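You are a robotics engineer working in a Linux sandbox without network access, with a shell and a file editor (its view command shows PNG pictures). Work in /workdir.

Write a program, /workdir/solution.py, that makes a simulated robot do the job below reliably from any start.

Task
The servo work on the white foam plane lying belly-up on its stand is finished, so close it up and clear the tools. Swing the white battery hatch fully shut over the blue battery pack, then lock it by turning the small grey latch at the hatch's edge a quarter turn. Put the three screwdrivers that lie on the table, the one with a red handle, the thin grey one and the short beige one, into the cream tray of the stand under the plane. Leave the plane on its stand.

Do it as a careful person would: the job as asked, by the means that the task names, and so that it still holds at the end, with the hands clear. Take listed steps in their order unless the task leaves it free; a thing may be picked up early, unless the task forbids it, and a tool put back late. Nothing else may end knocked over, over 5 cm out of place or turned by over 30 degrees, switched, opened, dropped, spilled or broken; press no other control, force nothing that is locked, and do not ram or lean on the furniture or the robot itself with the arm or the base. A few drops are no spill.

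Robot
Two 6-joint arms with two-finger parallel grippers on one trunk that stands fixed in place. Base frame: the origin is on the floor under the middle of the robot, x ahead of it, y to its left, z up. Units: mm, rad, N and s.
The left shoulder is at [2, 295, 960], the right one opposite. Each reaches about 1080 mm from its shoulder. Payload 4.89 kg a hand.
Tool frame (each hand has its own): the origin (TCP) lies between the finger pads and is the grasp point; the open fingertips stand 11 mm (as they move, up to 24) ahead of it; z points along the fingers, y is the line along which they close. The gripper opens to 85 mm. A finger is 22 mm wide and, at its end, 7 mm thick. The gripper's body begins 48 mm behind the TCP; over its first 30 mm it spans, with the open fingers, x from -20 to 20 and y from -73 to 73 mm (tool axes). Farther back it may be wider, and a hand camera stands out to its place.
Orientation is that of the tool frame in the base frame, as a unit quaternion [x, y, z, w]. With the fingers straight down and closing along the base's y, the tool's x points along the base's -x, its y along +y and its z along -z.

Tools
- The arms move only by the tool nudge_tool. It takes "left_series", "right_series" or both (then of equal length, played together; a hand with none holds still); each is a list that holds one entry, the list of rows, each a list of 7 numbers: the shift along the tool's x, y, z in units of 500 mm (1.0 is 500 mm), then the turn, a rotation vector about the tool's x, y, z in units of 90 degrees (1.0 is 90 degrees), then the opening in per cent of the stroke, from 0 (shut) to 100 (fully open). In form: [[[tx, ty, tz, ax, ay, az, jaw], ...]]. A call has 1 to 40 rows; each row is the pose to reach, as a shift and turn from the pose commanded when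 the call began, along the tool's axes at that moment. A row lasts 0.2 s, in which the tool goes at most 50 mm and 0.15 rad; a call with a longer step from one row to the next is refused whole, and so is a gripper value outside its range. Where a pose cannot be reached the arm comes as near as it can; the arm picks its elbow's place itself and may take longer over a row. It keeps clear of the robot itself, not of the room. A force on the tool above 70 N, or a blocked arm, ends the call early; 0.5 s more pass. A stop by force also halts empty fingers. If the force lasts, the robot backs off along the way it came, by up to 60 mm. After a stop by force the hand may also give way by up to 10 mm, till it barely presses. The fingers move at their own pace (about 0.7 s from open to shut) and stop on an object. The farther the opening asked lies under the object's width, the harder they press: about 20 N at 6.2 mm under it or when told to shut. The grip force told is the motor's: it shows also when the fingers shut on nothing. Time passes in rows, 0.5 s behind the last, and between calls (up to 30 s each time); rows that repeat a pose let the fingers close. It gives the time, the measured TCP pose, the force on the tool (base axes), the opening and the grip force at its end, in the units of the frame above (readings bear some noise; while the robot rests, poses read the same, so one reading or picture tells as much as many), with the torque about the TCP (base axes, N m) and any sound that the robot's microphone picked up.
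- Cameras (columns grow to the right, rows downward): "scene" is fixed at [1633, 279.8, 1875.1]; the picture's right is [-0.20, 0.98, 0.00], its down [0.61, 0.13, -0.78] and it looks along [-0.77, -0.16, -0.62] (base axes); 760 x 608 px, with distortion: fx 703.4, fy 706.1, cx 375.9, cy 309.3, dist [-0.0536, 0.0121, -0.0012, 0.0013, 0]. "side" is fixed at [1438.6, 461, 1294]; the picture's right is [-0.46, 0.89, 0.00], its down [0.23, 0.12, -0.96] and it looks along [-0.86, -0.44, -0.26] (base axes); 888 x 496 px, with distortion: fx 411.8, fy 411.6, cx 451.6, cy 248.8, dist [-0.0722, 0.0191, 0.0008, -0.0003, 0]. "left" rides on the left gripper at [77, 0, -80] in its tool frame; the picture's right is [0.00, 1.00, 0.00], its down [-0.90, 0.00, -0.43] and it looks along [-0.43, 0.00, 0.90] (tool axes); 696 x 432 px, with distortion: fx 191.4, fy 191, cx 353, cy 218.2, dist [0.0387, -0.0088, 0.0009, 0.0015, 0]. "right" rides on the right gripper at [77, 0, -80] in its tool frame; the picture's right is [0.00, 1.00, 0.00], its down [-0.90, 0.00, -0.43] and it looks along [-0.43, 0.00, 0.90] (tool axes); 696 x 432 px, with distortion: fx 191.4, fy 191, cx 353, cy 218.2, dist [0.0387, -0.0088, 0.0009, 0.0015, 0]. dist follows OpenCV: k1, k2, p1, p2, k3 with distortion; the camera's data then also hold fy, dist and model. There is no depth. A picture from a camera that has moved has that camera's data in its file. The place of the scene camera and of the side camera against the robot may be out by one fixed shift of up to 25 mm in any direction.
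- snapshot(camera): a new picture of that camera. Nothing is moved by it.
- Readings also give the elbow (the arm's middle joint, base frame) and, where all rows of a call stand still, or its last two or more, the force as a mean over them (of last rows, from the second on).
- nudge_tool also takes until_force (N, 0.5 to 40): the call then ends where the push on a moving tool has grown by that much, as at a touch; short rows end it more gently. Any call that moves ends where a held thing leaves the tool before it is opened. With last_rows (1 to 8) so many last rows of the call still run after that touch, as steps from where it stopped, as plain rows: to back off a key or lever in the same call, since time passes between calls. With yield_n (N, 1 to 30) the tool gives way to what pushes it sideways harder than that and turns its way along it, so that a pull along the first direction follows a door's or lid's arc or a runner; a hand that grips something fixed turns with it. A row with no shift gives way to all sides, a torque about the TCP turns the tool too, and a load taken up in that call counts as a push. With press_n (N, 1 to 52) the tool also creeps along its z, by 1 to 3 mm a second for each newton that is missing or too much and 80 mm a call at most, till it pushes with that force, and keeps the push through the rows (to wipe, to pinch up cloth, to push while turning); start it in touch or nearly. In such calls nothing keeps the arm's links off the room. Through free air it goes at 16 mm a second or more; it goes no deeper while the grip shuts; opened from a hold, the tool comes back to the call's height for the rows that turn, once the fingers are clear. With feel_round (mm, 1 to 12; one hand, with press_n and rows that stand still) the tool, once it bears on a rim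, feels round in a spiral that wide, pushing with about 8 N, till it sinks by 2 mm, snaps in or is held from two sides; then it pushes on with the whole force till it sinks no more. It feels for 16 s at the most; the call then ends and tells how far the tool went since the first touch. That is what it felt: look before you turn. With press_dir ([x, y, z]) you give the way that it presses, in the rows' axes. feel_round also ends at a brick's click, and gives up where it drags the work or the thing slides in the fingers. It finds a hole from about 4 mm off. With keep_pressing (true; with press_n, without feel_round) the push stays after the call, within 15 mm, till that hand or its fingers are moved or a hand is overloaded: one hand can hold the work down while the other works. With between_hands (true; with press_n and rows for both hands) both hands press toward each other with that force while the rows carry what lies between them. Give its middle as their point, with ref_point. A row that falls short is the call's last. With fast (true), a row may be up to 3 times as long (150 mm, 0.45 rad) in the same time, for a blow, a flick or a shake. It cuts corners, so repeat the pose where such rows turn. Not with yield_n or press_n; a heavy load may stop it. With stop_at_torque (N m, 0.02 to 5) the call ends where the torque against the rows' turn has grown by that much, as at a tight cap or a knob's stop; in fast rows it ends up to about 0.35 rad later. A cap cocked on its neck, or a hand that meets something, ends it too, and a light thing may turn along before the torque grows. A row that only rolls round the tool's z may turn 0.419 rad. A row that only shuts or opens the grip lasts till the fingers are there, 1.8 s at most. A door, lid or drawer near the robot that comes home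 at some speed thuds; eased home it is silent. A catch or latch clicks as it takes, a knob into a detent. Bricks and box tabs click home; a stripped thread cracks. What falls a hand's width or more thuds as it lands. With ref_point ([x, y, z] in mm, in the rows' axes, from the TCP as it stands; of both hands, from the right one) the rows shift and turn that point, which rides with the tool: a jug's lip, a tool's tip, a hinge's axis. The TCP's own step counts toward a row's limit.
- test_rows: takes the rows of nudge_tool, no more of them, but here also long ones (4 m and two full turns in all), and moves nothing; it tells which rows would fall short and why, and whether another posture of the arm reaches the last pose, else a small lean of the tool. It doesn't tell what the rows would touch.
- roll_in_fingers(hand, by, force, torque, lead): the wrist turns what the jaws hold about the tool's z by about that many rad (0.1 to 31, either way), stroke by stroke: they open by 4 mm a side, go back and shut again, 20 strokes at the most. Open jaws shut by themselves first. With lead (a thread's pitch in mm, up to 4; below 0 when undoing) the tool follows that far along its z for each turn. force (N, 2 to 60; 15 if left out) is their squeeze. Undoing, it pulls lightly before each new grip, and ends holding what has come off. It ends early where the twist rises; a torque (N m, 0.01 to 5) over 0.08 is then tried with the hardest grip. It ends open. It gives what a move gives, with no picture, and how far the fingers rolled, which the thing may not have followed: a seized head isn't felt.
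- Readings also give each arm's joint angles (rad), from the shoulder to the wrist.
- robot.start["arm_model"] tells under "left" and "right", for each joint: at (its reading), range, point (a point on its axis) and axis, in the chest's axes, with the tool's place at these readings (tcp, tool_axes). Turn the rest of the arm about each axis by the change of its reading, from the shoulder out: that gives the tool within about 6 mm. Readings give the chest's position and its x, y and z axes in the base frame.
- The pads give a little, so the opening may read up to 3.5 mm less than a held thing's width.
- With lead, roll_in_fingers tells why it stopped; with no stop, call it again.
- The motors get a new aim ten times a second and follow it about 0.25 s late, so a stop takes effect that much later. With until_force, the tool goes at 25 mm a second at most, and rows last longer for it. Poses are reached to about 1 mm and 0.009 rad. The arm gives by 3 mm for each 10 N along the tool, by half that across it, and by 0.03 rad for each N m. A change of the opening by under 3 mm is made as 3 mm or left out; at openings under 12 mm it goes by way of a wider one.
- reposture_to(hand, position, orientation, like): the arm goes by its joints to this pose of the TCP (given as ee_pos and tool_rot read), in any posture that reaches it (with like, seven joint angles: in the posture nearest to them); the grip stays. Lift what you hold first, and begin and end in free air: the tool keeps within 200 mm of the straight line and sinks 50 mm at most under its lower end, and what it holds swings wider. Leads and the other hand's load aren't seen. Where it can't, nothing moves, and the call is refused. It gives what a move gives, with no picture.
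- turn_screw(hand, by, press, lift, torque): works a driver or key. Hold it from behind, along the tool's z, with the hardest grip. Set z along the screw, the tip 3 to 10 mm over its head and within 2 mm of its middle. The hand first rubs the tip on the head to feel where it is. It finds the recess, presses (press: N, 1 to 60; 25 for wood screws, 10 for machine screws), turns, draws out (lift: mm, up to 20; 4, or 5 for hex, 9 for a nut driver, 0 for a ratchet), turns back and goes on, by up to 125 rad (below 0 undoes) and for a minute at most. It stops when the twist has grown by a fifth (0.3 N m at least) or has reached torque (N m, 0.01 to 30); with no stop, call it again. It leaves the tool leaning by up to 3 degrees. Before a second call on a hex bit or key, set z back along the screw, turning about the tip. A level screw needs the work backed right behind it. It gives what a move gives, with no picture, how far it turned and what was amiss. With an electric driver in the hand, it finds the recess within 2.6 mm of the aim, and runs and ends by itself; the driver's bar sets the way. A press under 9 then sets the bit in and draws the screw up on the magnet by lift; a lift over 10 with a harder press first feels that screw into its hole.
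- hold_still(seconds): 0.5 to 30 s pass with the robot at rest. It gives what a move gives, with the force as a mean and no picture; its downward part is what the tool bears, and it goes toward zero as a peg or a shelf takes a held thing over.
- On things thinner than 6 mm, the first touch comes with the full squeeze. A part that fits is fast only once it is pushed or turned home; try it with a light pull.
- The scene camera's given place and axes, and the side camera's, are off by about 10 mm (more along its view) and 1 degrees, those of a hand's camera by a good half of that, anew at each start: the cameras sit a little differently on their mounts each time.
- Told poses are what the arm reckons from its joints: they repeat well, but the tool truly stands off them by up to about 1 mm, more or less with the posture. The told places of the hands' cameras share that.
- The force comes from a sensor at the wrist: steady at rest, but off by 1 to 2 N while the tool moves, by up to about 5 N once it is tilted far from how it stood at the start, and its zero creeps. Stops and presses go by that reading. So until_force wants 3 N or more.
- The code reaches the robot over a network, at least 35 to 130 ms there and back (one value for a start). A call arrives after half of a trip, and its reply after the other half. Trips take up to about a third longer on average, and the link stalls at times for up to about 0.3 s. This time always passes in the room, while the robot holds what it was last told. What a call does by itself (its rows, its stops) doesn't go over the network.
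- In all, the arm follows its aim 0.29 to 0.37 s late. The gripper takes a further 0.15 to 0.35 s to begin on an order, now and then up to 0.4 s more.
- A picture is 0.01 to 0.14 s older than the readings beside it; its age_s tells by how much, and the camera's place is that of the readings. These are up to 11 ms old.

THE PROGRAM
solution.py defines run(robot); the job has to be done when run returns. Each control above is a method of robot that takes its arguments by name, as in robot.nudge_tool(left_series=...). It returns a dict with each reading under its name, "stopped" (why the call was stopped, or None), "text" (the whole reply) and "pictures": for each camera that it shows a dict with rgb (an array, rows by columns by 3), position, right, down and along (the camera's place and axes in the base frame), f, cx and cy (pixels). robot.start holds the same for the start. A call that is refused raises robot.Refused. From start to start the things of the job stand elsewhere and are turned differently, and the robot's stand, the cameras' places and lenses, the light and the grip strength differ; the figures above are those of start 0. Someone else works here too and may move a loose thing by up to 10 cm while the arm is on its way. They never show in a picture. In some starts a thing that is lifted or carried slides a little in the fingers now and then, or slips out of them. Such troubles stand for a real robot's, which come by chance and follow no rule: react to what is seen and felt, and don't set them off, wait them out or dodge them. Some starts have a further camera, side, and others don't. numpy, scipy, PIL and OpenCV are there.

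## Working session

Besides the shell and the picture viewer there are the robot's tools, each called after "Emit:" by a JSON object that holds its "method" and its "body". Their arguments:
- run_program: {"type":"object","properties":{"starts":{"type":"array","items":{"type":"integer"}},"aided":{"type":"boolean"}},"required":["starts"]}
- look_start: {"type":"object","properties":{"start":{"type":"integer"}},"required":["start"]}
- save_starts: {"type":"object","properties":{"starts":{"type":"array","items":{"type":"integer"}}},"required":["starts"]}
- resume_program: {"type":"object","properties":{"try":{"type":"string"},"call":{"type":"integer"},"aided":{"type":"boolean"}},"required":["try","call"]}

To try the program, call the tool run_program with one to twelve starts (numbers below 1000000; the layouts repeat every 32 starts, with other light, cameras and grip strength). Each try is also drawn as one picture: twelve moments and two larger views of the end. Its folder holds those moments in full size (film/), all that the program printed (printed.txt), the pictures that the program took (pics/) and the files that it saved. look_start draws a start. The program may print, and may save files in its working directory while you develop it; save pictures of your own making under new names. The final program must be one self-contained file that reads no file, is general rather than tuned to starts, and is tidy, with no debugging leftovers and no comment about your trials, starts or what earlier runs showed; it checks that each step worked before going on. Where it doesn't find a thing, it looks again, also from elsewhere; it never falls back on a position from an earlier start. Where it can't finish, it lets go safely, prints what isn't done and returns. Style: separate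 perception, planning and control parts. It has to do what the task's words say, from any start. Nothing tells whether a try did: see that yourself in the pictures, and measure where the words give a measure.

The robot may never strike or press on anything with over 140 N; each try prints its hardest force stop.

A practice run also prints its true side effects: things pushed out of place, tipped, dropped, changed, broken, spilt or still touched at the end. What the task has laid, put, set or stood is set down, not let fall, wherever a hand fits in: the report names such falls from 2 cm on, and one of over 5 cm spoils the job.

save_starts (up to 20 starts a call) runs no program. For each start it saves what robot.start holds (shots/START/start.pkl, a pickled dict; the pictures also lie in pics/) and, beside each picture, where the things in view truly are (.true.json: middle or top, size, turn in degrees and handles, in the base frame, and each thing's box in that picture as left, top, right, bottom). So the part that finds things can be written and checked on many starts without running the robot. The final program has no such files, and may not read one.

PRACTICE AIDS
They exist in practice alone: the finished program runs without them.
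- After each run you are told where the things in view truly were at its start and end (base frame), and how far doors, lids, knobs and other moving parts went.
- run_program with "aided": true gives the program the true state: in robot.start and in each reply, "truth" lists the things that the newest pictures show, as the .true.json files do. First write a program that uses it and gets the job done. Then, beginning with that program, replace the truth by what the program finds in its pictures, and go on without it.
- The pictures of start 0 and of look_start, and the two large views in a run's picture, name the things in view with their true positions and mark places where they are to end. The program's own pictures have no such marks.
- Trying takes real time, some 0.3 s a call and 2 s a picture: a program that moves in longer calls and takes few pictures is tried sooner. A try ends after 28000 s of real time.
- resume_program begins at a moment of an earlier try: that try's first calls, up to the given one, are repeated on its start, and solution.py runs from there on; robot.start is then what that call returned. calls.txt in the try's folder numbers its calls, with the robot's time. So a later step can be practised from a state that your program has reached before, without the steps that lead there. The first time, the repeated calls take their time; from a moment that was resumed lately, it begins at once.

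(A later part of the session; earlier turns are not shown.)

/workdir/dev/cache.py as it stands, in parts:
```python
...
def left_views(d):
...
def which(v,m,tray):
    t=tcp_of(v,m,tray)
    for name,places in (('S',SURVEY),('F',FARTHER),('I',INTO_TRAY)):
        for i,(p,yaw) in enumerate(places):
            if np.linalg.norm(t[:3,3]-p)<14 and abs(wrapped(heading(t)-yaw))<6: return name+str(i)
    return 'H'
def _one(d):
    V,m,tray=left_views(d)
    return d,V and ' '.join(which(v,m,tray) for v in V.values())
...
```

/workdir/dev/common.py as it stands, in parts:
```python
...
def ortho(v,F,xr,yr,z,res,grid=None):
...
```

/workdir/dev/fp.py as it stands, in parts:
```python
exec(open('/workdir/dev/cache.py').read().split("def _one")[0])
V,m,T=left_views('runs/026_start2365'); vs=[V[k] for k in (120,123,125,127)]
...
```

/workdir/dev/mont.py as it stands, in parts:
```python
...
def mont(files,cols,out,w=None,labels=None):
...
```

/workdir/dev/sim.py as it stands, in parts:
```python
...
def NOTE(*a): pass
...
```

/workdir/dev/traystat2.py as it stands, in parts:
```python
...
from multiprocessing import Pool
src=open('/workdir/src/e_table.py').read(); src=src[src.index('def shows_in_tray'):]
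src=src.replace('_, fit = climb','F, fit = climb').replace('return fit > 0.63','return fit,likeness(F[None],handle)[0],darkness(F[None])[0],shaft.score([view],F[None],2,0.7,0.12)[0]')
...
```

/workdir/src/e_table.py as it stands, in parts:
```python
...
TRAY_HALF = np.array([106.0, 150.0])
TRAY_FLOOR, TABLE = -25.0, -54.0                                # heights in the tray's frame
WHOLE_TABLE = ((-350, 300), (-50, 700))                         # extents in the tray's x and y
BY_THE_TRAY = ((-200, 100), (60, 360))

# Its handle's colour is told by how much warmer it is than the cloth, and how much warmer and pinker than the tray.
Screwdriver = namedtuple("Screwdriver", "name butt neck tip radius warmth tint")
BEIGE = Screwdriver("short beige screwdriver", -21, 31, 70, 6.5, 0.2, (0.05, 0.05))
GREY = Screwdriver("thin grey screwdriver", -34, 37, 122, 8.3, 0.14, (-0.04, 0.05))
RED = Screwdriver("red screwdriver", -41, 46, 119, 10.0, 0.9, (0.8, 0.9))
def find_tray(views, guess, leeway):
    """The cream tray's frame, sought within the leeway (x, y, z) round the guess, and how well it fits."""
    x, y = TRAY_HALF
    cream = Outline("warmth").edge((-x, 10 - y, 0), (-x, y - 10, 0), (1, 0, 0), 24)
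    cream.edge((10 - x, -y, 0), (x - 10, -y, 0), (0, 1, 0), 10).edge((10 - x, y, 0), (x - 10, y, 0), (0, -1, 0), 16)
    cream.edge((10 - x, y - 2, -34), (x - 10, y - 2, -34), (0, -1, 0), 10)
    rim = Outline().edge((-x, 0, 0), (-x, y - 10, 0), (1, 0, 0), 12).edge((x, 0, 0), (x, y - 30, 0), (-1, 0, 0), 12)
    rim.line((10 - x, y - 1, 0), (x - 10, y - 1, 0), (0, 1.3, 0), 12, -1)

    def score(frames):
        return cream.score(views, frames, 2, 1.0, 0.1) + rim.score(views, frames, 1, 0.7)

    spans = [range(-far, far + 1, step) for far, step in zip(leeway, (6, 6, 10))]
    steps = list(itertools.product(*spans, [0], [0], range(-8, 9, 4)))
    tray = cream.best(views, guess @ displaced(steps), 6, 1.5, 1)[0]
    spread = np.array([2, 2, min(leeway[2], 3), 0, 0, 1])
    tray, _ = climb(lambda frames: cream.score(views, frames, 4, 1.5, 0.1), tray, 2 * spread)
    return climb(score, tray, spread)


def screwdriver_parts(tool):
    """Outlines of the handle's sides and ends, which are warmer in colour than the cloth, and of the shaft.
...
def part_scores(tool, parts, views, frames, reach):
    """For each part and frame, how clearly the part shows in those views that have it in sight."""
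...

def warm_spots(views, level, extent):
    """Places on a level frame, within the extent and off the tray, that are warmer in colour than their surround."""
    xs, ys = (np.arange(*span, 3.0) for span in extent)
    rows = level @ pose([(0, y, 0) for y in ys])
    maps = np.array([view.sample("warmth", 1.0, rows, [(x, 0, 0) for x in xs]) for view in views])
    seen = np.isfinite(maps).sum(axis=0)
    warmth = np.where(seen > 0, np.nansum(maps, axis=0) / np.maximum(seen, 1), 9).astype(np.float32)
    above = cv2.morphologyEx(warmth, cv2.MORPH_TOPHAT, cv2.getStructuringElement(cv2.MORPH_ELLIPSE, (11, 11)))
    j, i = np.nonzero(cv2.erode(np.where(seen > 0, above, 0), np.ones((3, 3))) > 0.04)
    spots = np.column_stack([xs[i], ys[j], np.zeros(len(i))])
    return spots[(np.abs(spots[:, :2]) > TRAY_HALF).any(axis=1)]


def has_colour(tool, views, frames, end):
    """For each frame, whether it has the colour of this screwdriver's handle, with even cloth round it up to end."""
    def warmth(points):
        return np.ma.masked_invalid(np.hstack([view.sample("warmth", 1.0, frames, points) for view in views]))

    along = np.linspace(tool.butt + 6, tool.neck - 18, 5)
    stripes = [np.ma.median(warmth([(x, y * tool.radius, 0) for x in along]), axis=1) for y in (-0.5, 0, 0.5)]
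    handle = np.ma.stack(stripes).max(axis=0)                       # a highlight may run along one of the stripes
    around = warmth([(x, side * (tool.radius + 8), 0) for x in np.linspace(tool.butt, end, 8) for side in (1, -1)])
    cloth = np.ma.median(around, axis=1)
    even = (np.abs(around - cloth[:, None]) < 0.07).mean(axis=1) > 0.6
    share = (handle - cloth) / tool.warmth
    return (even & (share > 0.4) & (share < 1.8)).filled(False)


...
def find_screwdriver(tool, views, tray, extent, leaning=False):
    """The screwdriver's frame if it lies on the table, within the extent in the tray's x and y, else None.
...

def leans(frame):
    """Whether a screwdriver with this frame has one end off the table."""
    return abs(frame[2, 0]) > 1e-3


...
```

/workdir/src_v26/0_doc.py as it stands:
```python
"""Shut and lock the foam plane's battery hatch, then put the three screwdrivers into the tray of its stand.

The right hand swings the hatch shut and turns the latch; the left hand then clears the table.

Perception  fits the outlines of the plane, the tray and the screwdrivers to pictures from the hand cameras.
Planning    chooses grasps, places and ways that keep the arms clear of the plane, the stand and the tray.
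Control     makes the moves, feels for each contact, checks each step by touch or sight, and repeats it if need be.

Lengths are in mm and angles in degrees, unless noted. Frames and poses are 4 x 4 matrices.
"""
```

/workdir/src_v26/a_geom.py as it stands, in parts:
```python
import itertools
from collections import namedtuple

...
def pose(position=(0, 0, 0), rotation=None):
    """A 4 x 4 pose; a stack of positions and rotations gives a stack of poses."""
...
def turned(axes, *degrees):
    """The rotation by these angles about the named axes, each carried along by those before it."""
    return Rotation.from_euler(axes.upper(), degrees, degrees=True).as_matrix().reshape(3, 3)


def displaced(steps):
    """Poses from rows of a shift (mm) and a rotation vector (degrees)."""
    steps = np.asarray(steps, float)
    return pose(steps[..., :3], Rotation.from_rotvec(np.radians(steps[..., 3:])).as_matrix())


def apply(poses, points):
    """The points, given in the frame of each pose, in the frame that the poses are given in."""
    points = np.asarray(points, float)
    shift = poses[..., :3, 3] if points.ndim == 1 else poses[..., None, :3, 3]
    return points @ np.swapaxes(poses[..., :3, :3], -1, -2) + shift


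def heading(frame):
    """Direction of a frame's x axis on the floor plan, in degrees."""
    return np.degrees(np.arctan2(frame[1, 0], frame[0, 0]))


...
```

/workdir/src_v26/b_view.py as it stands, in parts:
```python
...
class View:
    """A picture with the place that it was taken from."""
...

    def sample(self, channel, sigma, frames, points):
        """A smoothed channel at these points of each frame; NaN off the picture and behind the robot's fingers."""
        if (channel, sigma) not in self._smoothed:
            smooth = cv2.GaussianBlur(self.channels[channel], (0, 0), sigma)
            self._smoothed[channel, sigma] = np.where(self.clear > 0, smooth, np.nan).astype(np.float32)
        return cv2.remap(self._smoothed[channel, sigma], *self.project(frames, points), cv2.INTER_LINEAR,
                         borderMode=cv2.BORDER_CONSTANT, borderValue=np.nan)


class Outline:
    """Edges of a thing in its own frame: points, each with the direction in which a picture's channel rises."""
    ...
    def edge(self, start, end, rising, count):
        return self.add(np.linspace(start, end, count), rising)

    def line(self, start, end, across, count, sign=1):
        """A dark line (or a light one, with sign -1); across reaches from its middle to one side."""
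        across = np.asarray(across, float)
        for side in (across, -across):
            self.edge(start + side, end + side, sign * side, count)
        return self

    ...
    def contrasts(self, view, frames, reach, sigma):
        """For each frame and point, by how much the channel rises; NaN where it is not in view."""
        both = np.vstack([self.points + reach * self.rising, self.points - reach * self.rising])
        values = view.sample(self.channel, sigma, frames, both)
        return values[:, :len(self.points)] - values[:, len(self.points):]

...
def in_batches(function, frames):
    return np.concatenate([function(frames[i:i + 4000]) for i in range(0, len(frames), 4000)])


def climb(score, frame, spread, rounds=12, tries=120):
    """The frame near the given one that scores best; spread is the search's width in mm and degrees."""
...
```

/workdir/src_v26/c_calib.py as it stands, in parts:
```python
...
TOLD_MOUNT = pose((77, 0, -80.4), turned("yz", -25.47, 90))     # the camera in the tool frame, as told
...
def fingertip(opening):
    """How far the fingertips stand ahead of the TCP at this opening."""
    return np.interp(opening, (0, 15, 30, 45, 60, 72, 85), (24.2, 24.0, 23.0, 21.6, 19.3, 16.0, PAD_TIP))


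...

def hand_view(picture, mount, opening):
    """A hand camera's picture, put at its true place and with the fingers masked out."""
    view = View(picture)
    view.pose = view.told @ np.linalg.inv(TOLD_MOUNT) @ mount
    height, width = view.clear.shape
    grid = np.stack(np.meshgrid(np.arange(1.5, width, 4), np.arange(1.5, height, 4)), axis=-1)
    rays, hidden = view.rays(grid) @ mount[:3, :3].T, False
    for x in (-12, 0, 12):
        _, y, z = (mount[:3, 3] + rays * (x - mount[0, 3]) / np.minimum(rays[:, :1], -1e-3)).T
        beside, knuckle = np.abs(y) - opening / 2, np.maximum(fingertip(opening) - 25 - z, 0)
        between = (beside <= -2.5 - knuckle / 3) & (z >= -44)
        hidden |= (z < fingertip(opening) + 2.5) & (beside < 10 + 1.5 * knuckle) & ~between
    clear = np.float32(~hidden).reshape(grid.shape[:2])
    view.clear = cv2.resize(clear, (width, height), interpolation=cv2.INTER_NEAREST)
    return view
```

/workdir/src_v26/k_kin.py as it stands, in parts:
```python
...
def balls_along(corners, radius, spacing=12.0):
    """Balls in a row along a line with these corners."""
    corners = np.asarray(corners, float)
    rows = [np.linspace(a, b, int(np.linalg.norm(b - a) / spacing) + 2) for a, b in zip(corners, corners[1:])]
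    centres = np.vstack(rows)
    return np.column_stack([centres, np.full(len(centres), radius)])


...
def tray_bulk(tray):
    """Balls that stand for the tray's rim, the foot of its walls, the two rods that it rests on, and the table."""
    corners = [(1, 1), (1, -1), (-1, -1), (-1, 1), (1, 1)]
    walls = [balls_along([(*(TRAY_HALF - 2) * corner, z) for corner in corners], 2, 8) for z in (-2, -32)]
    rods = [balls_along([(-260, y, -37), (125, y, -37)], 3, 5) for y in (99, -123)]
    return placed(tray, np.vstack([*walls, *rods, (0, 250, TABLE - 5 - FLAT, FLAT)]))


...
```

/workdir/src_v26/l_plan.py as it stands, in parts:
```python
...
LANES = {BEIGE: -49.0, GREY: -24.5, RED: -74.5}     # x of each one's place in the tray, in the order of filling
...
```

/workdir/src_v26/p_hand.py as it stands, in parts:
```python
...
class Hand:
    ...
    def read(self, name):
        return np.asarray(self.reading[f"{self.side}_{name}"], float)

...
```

View /workdir/out/fp.png

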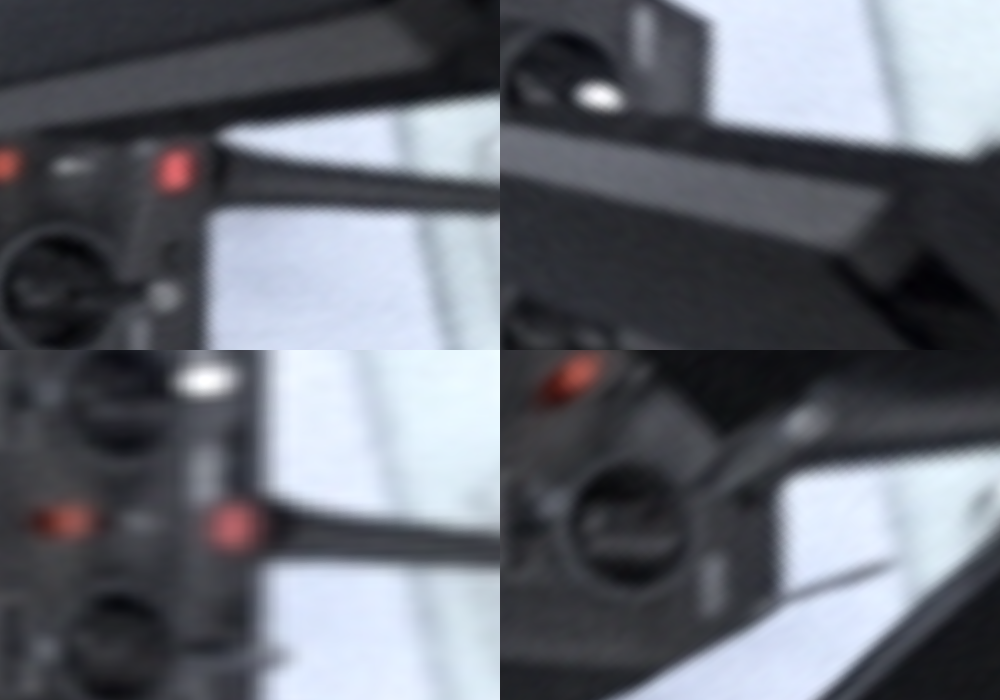

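```bash
cd /workdir; python3 - <<'E'
def sub(f,old,new):
    s=open(f).read(); assert s.count(old)==1,(f,old,s.count(old)); open(f,'w').write(s.replace(old,new))

# --- views: masks
sub('src/a_geom.py','import itertools\n','import copy\nimport itertools\n') if 'import itertools' in open('src/a_geom.py').read() else sub('src/0_doc.py','import itertools\n','import copy\nimport itertools\n')
sub('src/b_view.py','''    def sample(self, channel, sigma, frames, points):
        """A smoothed channel at these points of each frame; NaN off the picture and behind the robot's fingers."""
''','''    def masked(self, hides):
        """This view without the parts for whose rays, given in the camera's frame, hides(rays) is true."""
        height, width = self.clear.shape
        grid = np.stack(np.meshgrid(np.arange(1.5, width, 4), np.arange(1.5, height, 4)), axis=-1)
        clear = np.float32(~hides(self.rays(grid))).reshape(grid.shape[:2])
        view = copy.copy(self)
        view.clear, view._smoothed = self.clear * cv2.resize(clear, (width, height), interpolation=cv2.INTER_NEAREST), {}
        return view

    def sample(self, channel, sigma, frames, points):
        """A smoothed channel at these points of each frame; NaN off the picture and where it is masked."""
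''')
s=open('src/c_calib.py').read()
s=s[:s.index('def hand_view')]+'''def hand_view(picture, mount, opening):
    """A hand camera's picture, put at its true place and with the fingers masked out."""
    def fingers(rays):
        rays, hidden = rays @ mount[:3, :3].T, False
        for x in (-12, 0, 12):
            _, y, z = (mount[:3, 3] + rays * (x - mount[0, 3]) / np.minimum(rays[:, :1], -1e-3)).T
            beside, knuckle = np.abs(y) - opening / 2, np.maximum(fingertip(opening) - 25 - z, 0)
            between = (beside <= -2.5 - knuckle / 3) & (z >= -44)
            hidden |= (z < fingertip(opening) + 2.5) & (beside < 10 + 1.5 * knuckle) & ~between
        return hidden

    view = View(picture).masked(fingers)
    view.pose = view.told @ np.linalg.inv(TOLD_MOUNT) @ mount
    return view
'''
open('src/c_calib.py','w').write(s)

# --- table
f='src/e_table.py'
sub(f,'''TRAY_FLOOR, TABLE = -25.0, -54.0                                # heights in the tray's frame
''','''TRAY_FLOOR, TRAY_FOOT, RODS, TABLE = -25.0, -34.0, -37.0, -54.0 # heights in the tray's frame
NEAR_ROD, FAR_ROD = 99.0, -123.0                                # y of the two rods that the tray rests on
''')
sub(f,'''(10 - x, y - 2, -34), (x - 10, y - 2, -34)''','''(10 - x, y - 2, TRAY_FOOT), (x - 10, y - 2, TRAY_FOOT)''')
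sub(f,'''    """For each frame, whether it has the colour of this screwdriver's handle, with even cloth round it up to end."""
    def warmth(points):
        return np.ma.masked_invalid(np.hstack([view.sample("warmth", 1.0, frames, points) for view in views]))

    along = np.linspace(tool.butt + 6, tool.neck - 18, 5)
    stripes = [np.ma.median(warmth([(x, y * tool.radius, 0) for x in along]), axis=1) for y in (-0.5, 0, 0.5)]
    handle = np.ma.stack(stripes).max(axis=0)                       # a highlight may run along one of the stripes
    around = warmth([(x, side * (tool.radius + 8), 0) for x in np.linspace(tool.butt, end, 8) for side in (1, -1)])
    cloth = np.ma.median(around, axis=1)
    even = (np.abs(around - cloth[:, None]) < 0.07).mean(axis=1) > 0.6
    share = (handle - cloth) / tool.warmth
    return (even & (share > 0.4) & (share < 1.8)).filled(False)
''','''    """For each frame, whether it has the colour of this screwdriver's handle, with pale cloth round it up to end."""
    def seen(channel, xs, ys):
        points = list(itertools.product(xs, ys, [0]))
        return np.ma.masked_invalid(np.hstack([view.sample(channel, 1.0, frames, points) for view in views]))

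    along, beside = np.linspace(tool.butt + 6, tool.neck - 18, 5), (tool.radius + 8, -tool.radius - 8)
    stripes = [np.ma.median(seen("warmth", along, [y * tool.radius]), axis=1) for y in (-0.5, 0, 0.5)]
    handle = np.ma.stack(stripes).max(axis=0)                       # a highlight may run along one of the stripes
    around = seen("warmth", np.linspace(tool.butt, end, 8), beside)
    cloth = np.ma.median(around, axis=1)
    even = (np.abs(around - cloth[:, None]) < 0.07).mean(axis=1) > 0.6
    pale = (seen("light", np.linspace(tool.butt, tool.neck, 5), beside) > PALE).mean(axis=1) > 0.3
    share = (handle - cloth) / tool.warmth
    return (even & pale & (share > 0.4) & (share < 1.8)).filled(False)
''')
sub(f,'''BY_THE_TRAY = ((-200, 100), (60, 360))
''','''BY_THE_TRAY = ((-200, 100), (60, 360))
PALE = 0.42                                                     # the cloth is lighter than this, even in shadow
''')
sub('src/k_kin.py','''for z in (-2, -32)]
    rods = [balls_along([(-260, y, -37), (125, y, -37)], 3, 5) for y in (99, -123)]''','''for z in (-2, TRAY_FOOT + 2)]
    rods = [balls_along([(-260, y, RODS), (125, y, RODS)], 3, 5) for y in (NEAR_ROD, FAR_ROD)]''')
E
cat > dev/tuck0.py <<'E'
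exec(open('/workdir/dev/cache.py').read().split("def _one")[0])
V,m,T=left_views('runs/026_start2190'); ks=(77,79,82,84,87,91,94)
def past_tray(view, tray):
    def hides(rays):
        camera = np.linalg.inv(tray) @ view.pose
        rays = rays @ camera[:3, :3].T
        spots = camera[:2, 3] + rays[:, :2] * (np.array([0, TRAY_FOOT / 2, TRAY_FOOT, RODS])[:, None, None] - camera[2, 3]) / np.minimum(rays[:, 2:], -1e-3)
        return (np.abs(spots[:3]) < TRAY_HALF + 3).all(axis=2).any(axis=0) | (np.abs(spots[3, :, 1] - NEAR_ROD) < 6)
    return view.masked(hides)
ims=[]
for k in ks:
    v=past_tray(V[k],T); ims.append(ortho(v,T,(-230,-30),(60,230),-48,0.6,50))
    w=copy.copy(v); w.rgb=np.repeat((np.clip(v.channels['streaks']*1200,0,255)*v.clear)[...,None],3,2).astype(np.float32); w.rgb[...,2]+=100*(1-v.clear); ims.append(ortho(w,T,(-230,-30),(60,230),-48,0.6))
mont(ims,4,'out/tuck0.png')
E
python3 dev/tuck0.py
```

```text
(no output)
```

View /workdir/out/tuck0.png

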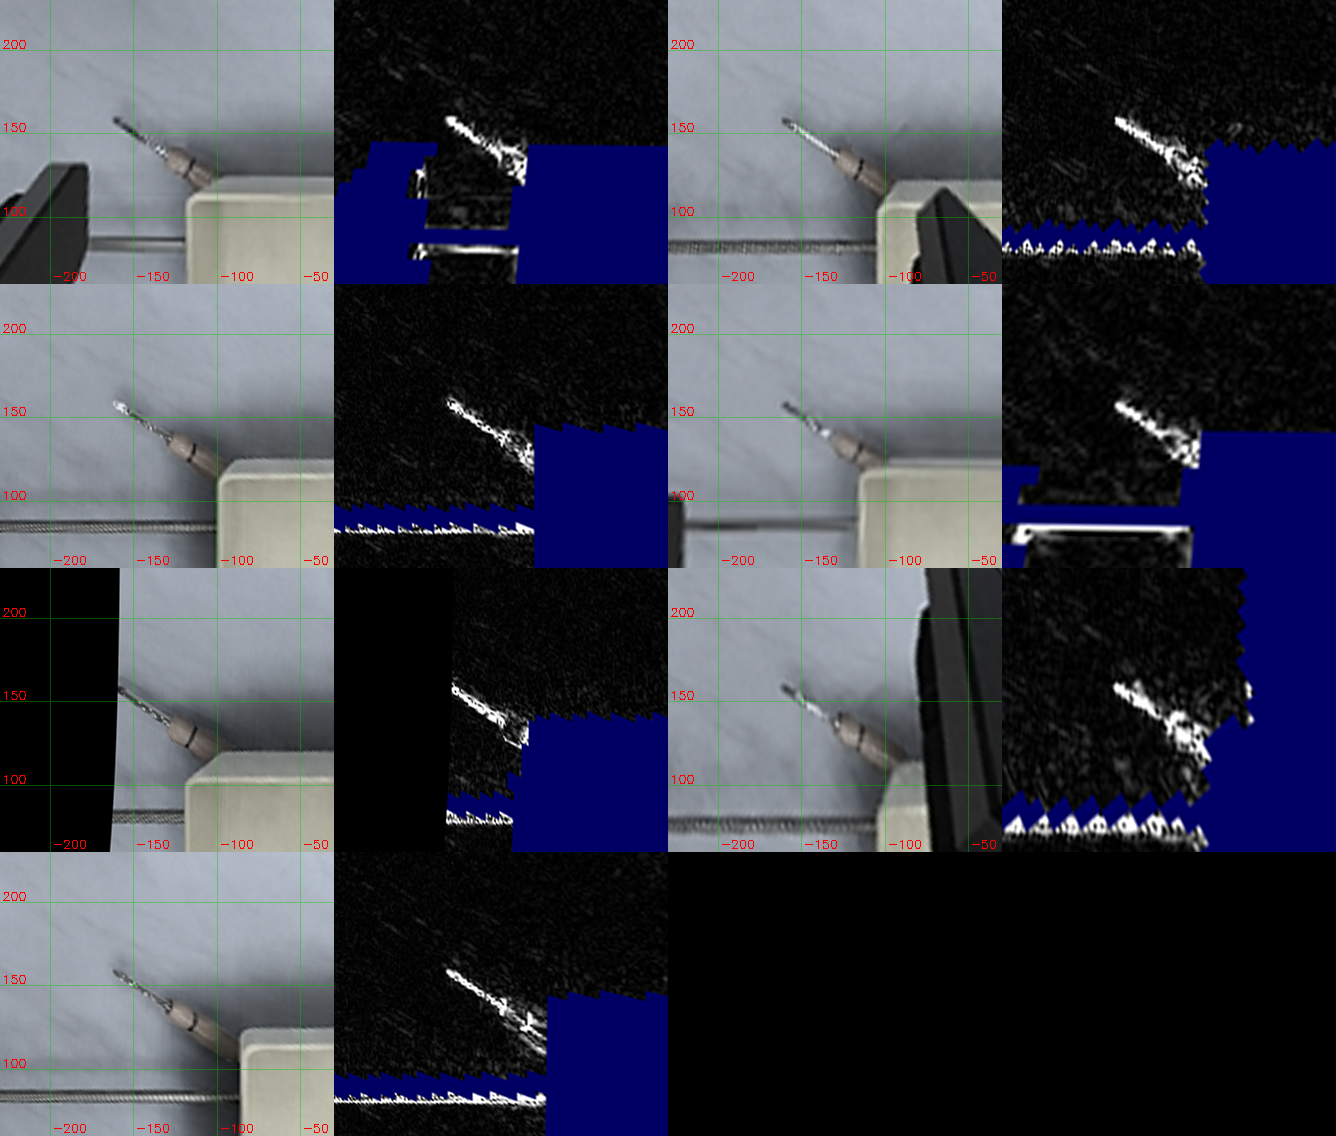

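```bash
cd /workdir; python3 - <<'E'
def sub(f,old,new):
    s=open(f).read(); assert s.count(old)==1,(f,old,s.count(old)); open(f,'w').write(s.replace(old,new))
f='src/e_table.py'
sub(f,'''TRAY_FLOOR, TRAY_FOOT, RODS, TABLE = -25.0, -34.0, -37.0, -54.0 # heights in the tray's frame
NEAR_ROD, FAR_ROD = 99.0, -123.0                                # y of the two rods that the tray rests on
''','''TRAY_FLOOR, RODS, TABLE = -25.0, -31.0, -54.0                   # heights in the tray's frame
NEAR_ROD, FAR_ROD = 100.0, -123.0                               # y of the two rods that the tray rests on
''')
sub(f,'''(10 - x, y - 2, TRAY_FOOT), (x - 10, y - 2, TRAY_FOOT)''','''(10 - x, y - 2, -34), (x - 10, y - 2, -34)''')
sub('src/k_kin.py','TRAY_FOOT + 2','-32')
sub(f,'''def leans(frame):''','''def past_tray(view, tray):
    """The view without the tray, whose walls lean out, and the nearer rod, which leaves the table below them."""
    def in_the_way(rays):
        camera = np.linalg.inv(tray) @ view.pose
        rays = rays @ camera[:3, :3].T
        rim, floor, rod = (camera[:2, 3] + rays[:, :2] * (z - camera[2, 3]) / np.minimum(rays[:, 2:], -1e-3)
                           for z in (0, TRAY_FLOOR - 3, RODS))
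        return ((np.abs(rim) < TRAY_HALF + 4).all(axis=1) | (np.abs(floor) < TRAY_HALF - 4).all(axis=1) |
                (np.abs(rod[:, 1] - NEAR_ROD) < 7))

    return view.masked(in_the_way)


def tucked(tool, frames, tray):
    """Whether a screwdriver that lies like this reaches under the tray or the nearer rod."""
    x, y, _ = apply(np.linalg.inv(tray) @ frames, np.linspace((tool.butt, 0, 0), (tool.tip, 0, 0), 12)).T
    return ((np.abs(x) < TRAY_HALF[0] + 2) & (y < TRAY_HALF[1] + 2) | (y < NEAR_ROD + 6)).any(axis=0)


def find_tucked(tool, views, tray, extent):
    """The frame of a screwdriver whose handle is more or less hidden under the tray, or None.

    Its shaft has to show as a streak that ends at the tip, and its handle wherever that would be in sight.
    """
    def signs(frames, reach):
        """For the shaft, the tip and the handle: how clearly each shows in sum, and at how many points it may."""
        shown = [np.tanh(np.hstack([part.contrasts(view, frames, far * reach, 0.8) for view in views]) / full)
                 for part, far, full in ((shaft, 1, 0.05), (tip, 1.5, 0.05), (handle, 1, 0.7 * tool.warmth))]
        return np.array([(np.nansum(part, axis=1), np.isfinite(part).sum(axis=1)) for part in shown]).transpose(1, 0, 2)

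    def score(frames, reach=2.5):
        sums, counts = signs(frames, reach)
        return (sums - 0.3 * counts).sum(axis=0)

    views = [past_tray(view, tray) for view in views]
    shaft = Outline("streaks").line((tool.neck + 5, 0, 0), (tool.tip - 3, 0, 0), (0, 2.2, 0), 12, -1)
    tip = Outline("streaks").edge((tool.tip, -0.5, 0), (tool.tip, 0.5, 0), (-1, 0, 0), 6)
    handle = Outline("warmth")
    for side in (1, -1):
        handle.edge((tool.butt + 5, side * tool.radius, 0), (tool.neck - 8, side * tool.radius, 0), (0, -side, 0), 8)
    level = tray @ pose((0, 0, TABLE + tool.radius - 0.5))
    spots, streaks = table_map(views, "streaks", level, extent)
    turns = displaced([(0, 0, 0, 0, 0, yaw) for yaw in range(0, 360, 6)]) @ pose((3 - tool.tip, 0, 0))
    frames = (level @ pose(spots[streaks > 0.035])[:, None] @ turns).reshape(-1, 4, 4)
    frames = frames[tucked(tool, frames @ pose((-15, 0, 0)), tray)]
    if not len(frames):
        return None
    starts = frames[np.argsort(-in_batches(lambda batch: score(batch, 3), frames))[:4]] @ pose((tool.tip - 15, 0, 0))
    back = pose((15 - tool.tip, 0, 0))
    fits = [climb(lambda batch: score(batch @ back), start, (3, 1.5, 0, 0, 0, 4), 9, 80) for start in starts]
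    frame = max(fits, key=lambda fit: fit[1])[0] @ back
    sums, counts = signs(frame[None], 3)[..., 0]
    NOTE('tucked', tool.name, (np.linalg.inv(tray) @ frame)[:2, 3].round(), round(heading(frame)), (sums / np.maximum(counts, 1)).round(2), counts)
    return frame if (sums > (0.5, 0.5, 0.3) * counts + (8, 2, -6)).all() else None


def leans(frame):''')
sub(f,'''def warm_spots(views, level, extent):
    """Places on a level frame, within the extent and off the tray, that are warmer in colour than their surround."""
    xs, ys = (np.arange(*span, 3.0) for span in extent)
    rows = level @ pose([(0, y, 0) for y in ys])
    maps = np.array([view.sample("warmth", 1.0, rows, [(x, 0, 0) for x in xs]) for view in views])
    seen = np.isfinite(maps).sum(axis=0)
    warmth = np.where(seen > 0, np.nansum(maps, axis=0) / np.maximum(seen, 1), 9).astype(np.float32)
    above = cv2.morphologyEx(warmth, cv2.MORPH_TOPHAT, cv2.getStructuringElement(cv2.MORPH_ELLIPSE, (11, 11)))
    j, i = np.nonzero(cv2.erode(np.where(seen > 0, above, 0), np.ones((3, 3))) > 0.04)
    spots = np.column_stack([xs[i], ys[j], np.zeros(len(i))])
    return spots[(np.abs(spots[:, :2]) > TRAY_HALF).any(axis=1)]
''','''def table_map(views, channel, level, extent):
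    """A grid of places on a level frame, within the extent, and the channel's mean at each; NaN where none is seen."""
    xs, ys = (np.arange(*span, 3.0) for span in extent)
    rows = level @ pose([(0, y, 0) for y in ys])
    maps = np.ma.masked_invalid([view.sample(channel, 1.0, rows, [(x, 0, 0) for x in xs]) for view in views])
    return np.dstack(np.meshgrid(xs, ys, [0])), np.float32(maps.mean(axis=0).filled(np.nan))


def warm_spots(views, level, extent):
    """Places on a level frame, within the extent and off the tray, that are warmer in colour than their surround."""
    spots, warmth = table_map(views, "warmth", level, extent)
    disc = cv2.getStructuringElement(cv2.MORPH_ELLIPSE, (11, 11))
    above = np.isfinite(warmth) * cv2.morphologyEx(np.nan_to_num(warmth, nan=9), cv2.MORPH_TOPHAT, disc)
    return spots[(cv2.erode(above, np.ones((3, 3))) > 0.04) & (np.abs(spots[..., :2]) > TRAY_HALF).any(axis=2)]
''')
E
cat > dev/tuck1.py <<'E'
exec(open('/workdir/dev/cache.py').read().split("def _one")[0])
np.set_printoptions(precision=2)
V,m,T=left_views('runs/026_start2190')
print((np.linalg.inv(T)@pose((610,121,766),turned('z',135))@pose((-25,0,0)))[:3,3])
ks=list(V)
for grp in (ks[:4],ks[5:9],ks[9:13],ks[-4:],ks[6:7],ks[12:13]):
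    for t in LANES:
        t0=time.time(); f=find_tucked(t,[V[k] for k in grp],T,((-230,110),(108,290))); print('    ',f is not None,round(time.time()-t0,1))
V,m,T=left_views('runs/026_start2365'); vs=[V[k] for k in (120,123,125,127)]
print(find_screwdriver(BEIGE,vs,T,WHOLE_TABLE))
E
python3 dev/tuck1.py | paste - -
```

```text
[-104.28  121.87  -48.13]	tucked short beige screwdriver [-77. 179.] 141 [0.73 1.   0.01] [96. 24. 64.]
     False 0.2	tucked thin grey screwdriver [-79. 179.] 140 [0.77 1.   0.02] [96. 24. 64.]
     False 0.4	tucked red screwdriver [-86. 176.] 136 [0.78 1.   0.03] [96. 24. 64.]
     False 0.3	tucked short beige screwdriver [-105.  121.] 135 [0.99 1.   0.76] [96. 24. 32.]
     True 0.2	tucked thin grey screwdriver [-60.  98.] 138 [0.75 1.   0.  ] [77. 24.  0.]
     True 0.3	tucked red screwdriver [-61. 100.] 137 [0.74 1.   0.  ] [90. 24.  0.]
     True 0.3	tucked short beige screwdriver [-106.  122.] 134 [0.98 1.   0.75] [67. 12. 34.]
     True 0.4	tucked thin grey screwdriver [-64.  90.] 132 [0.75 0.99 0.  ] [59. 12.  0.]
     True 0.5	tucked red screwdriver [-67.  93.] 132 [0.68 0.98 0.07] [68. 12.  1.]
     True 0.5	tucked short beige screwdriver [-106.  122.] 135 [0.97 1.   0.77] [96. 24. 31.]
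     True 0.3	tucked thin grey screwdriver [-65.  88.] 131 [0.74 1.   0.  ] [76. 24.  0.]
     True 0.3	tucked red screwdriver [-68.  92.] 131 [0.74 0.99 0.  ] [91. 24.  0.]
     True 0.4	tucked short beige screwdriver [-106.  121.] 134 [1.   1.   0.78] [24.  6. 11.]
     True 0.1	tucked thin grey screwdriver [-66.  88.] 131 [0.91 1.   0.  ] [20.  6.  0.]
     True 0.1	tucked red screwdriver [-68.  92.] 131 [0.87 1.   0.  ] [24.  6.  0.]
     True 0.1	tucked short beige screwdriver [-106.  122.] 135 [1.   1.   0.89] [24.  6. 12.]
     True 0.1	tucked thin grey screwdriver [-64.  91.] 133 [0.87 1.   0.  ] [22.  6.  0.]
     True 0.1	tucked red screwdriver [-69.  95.] 133 [0.88 1.   0.07] [24.  6.  1.]
     True 0.1	[[   0.53    0.85    0.   1052.81]
 [  -0.85    0.53    0.     12.83]	 [   0.      0.      1.    765.13]
 [   0.      0.      0.      1.  ]]	
```

```bash
cd /workdir; cat > dev/pale.py <<'E'
exec(open('/workdir/dev/cache.py').read().split("def _one")[0])
from multiprocessing import Pool
def stats(tool,views,f):
    def seen(channel, xs, ys):
        points = list(itertools.product(xs, ys, [0]))
        return np.ma.masked_invalid(np.hstack([view.sample(channel, 1.0, f[None], points) for view in views]))
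    beside=(tool.radius + 8, -tool.radius - 8)
    a=seen("light", np.linspace(tool.butt, tool.neck, 5), beside); h=seen("light",np.linspace(tool.butt + 6, tool.neck - 18, 5),[0])
    ps=part_scores(tool,screwdriver_parts(tool),views,f[None],3)[:,0]
    return round(float((a>0.42).mean()),2),round(float(np.ma.median(a)),2),round(float(np.ma.median(h)),2),round(min(*ps[:4],0.8*ps[4:].max()),2)
def one(d):
    V,m,T=left_views(d)
    if not V: return []
    vs=list(V.values()); W=[which(v,m,T) for v in vs]; out=[]
    groups=[('S',vs[:4])]+[('R',vs[i:i+4]) for i,w in enumerate(W) if w in('F0',) or w=='S3' and i>4]+[('H',[vs[i]]) for i,w in enumerate(W) if w=='H' and '016' not in d]
    for g,views in groups:
        for i,t in enumerate(LANES):
            f=find_screwdriver(t,views,T,WHOLE_TABLE)
            if f is not None: out.append((d[9:],g,i,(np.linalg.inv(T)@f)[:2,3].round().tolist(),*stats(t,views,f)))
    return out
if __name__=='__main__':
    ds=sorted(sum([glob.glob(a) for a in sys.argv[1:]],[]))
    with Pool(2) as p: R=sum(p.map(one,ds,1),[])
    pickle.dump(R,open('/tmp/pale.pkl','wb')); print(len(R))
    for k in (4,5,7):
        print('by',k)
        for r in sorted(R,key=lambda r:r[k])[:9]: print('  ',*r)
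E
time python3 dev/pale.py 'runs/01[79]_*' 'runs/022_*' 'runs/026_*'
```

```text
416
by 4
   start2365 R 0 [290.0, 146.0] 0.38 0.34 0.34 0.45
   start1028 H 2 [23.0, 435.0] 0.5 0.42 0.29 0.69
   start376 H 2 [-14.0, 435.0] 0.56 0.89 0.27 0.63
   start131 H 2 [-12.0, 370.0] 0.6 0.9 0.33 0.61
   start201 H 2 [-27.0, 376.0] 0.6 0.88 0.35 0.61
   start306 H 2 [-23.0, 353.0] 0.6 0.9 0.3 0.66
   start376 H 2 [-12.0, 435.0] 0.6 0.9 0.3 0.45
   start651 H 2 [-20.0, 394.0] 0.6 0.98 0.31 0.61
   start690 H 2 [-22.0, 351.0] 0.6 0.91 0.31 0.65
by 5
   start2365 R 0 [290.0, 146.0] 0.38 0.34 0.34 0.45
   start1028 H 2 [23.0, 435.0] 0.5 0.42 0.29 0.69
   start1203 H 2 [-97.0, 412.0] 0.7 0.49 0.32 0.55
   start1168 H 2 [44.0, 424.0] 0.6 0.58 0.34 0.39
   start725 S 2 [-122.0, 412.0] 0.71 0.63 0.48 0.77
   start725 R 2 [-122.0, 413.0] 0.67 0.63 0.46 0.76
   start2190 S 2 [-82.0, 474.0] 0.7 0.64 0.54 0.76
   start2190 R 2 [-83.0, 474.0] 0.7 0.65 0.58 0.77
   start2190 R 2 [-82.0, 474.0] 0.72 0.65 0.42 0.68
by 7
   start1343 H 2 [-16.0, 416.0] 0.8 0.99 0.47 0.34
   start2365 R 0 [-39.0, 166.0] 1.0 0.76 0.76 0.37
   start1168 H 2 [44.0, 424.0] 0.6 0.58 0.34 0.39
   start2365 H 1 [-49.0, 269.0] 1.0 0.83 0.69 0.39
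   start2156 H 2 [131.0, 427.0] 1.0 0.94 0.39 0.4
   start1007 H 2 [-68.0, 375.0] 0.7 0.87 0.35 0.41
   start1359 H 2 [-67.0, 374.0] 0.8 0.87 0.33 0.41
   start2398 H 2 [-3.0, 393.0] 1.0 0.94 0.36 0.43
   start166 H 2 [-15.0, 353.0] 1.0 0.93 0.58 0.44
real	5m13.461s
user	10m10.075s
sys	0m2.924s
```

```bash
cd /workdir; cat > dev/pale2.py <<'E'
exec(open('/workdir/dev/cache.py').read().split("def _one")[0])
R=pickle.load(open('/tmp/pale.pkl','rb'))
for i in range(3): print(i,[(r[0],r[1],r[6]) for r in sorted((r for r in R if r[2]==i),key=lambda r:r[6])[:5]])
np.set_printoptions(precision=2); ims=[]
for d,t,n in (('022_start1343',RED,-1),('022_start1168',RED,-1),('026_start2156',RED,-1),('022_start1007',RED,-1),('026_start2365',GREY,-2),('022_start1359',RED,-1)):
    V,m,T=left_views('runs/'+d); H=[v for v in V.values() if which(v,m,T)=='H']
    for j,v in enumerate(H):
        f=find_screwdriver(t,[v],T,WHOLE_TABLE)
        if f is not None: print(d,j-len(H),part_scores(t,screwdriver_parts(t),[v],f[None],3)[:,0])
E
python3 dev/pale2.py
```

```text
0 [('start2365', 'R', 0.34), ('start527', 'H', 0.66), ('start1063', 'H', 0.69), ('start1273', 'H', 0.72), ('start2051', 'H', 0.72)]
1 [('start376', 'H', 0.65), ('start96', 'H', 0.66), ('start725', 'H', 0.66), ('start1273', 'H', 0.66), ('start2225', 'H', 0.66)]
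2 [('start376', 'H', 0.27), ('start760', 'H', 0.28), ('start1028', 'H', 0.29), ('start306', 'H', 0.3), ('start376', 'H', 0.3)]
022_start1343 -3 [0.85 0.73 0.49 0.34 0.78 0.9 ]
022_start1343 -2 [0.86 0.87 0.6  0.56 0.74 0.88]
022_start1343 -1 [0.88 0.84 0.85 0.79 0.99 0.99]
022_start1168 -2 [0.39 0.65 0.86 0.78 0.98 0.82]
022_start1168 -1 [0.88 0.87 0.88 0.74 1.   1.  ]
026_start2156 -2 [0.77 0.85 0.66 0.4  0.84 0.9 ]
026_start2156 -1 [0.82 0.84 0.82 0.77 1.   1.  ]
022_start1007 -3 [0.67 0.41 0.85 0.78 0.9  0.94]
022_start1007 -1 [0.86 0.83 0.88 0.7  1.   1.  ]
026_start2365 -4 [0.78 0.85 0.88 0.76 0.97 0.73]
026_start2365 -3 [0.87 0.54 0.84 0.39 0.15 0.68]
026_start2365 -2 [0.89 0.85 0.86 0.73 0.91 0.91]
022_start1359 -4 [0.75 0.41 0.86 0.75 1.   1.  ]
022_start1359 -3 [0.83 0.77 0.79 0.63 0.94 0.95]
022_start1359 -2 [0.87 0.84 0.88 0.72 1.   1.  ]
022_start1359 -1 [0.87 0.85 0.88 0.73 1.   1.  ]
```

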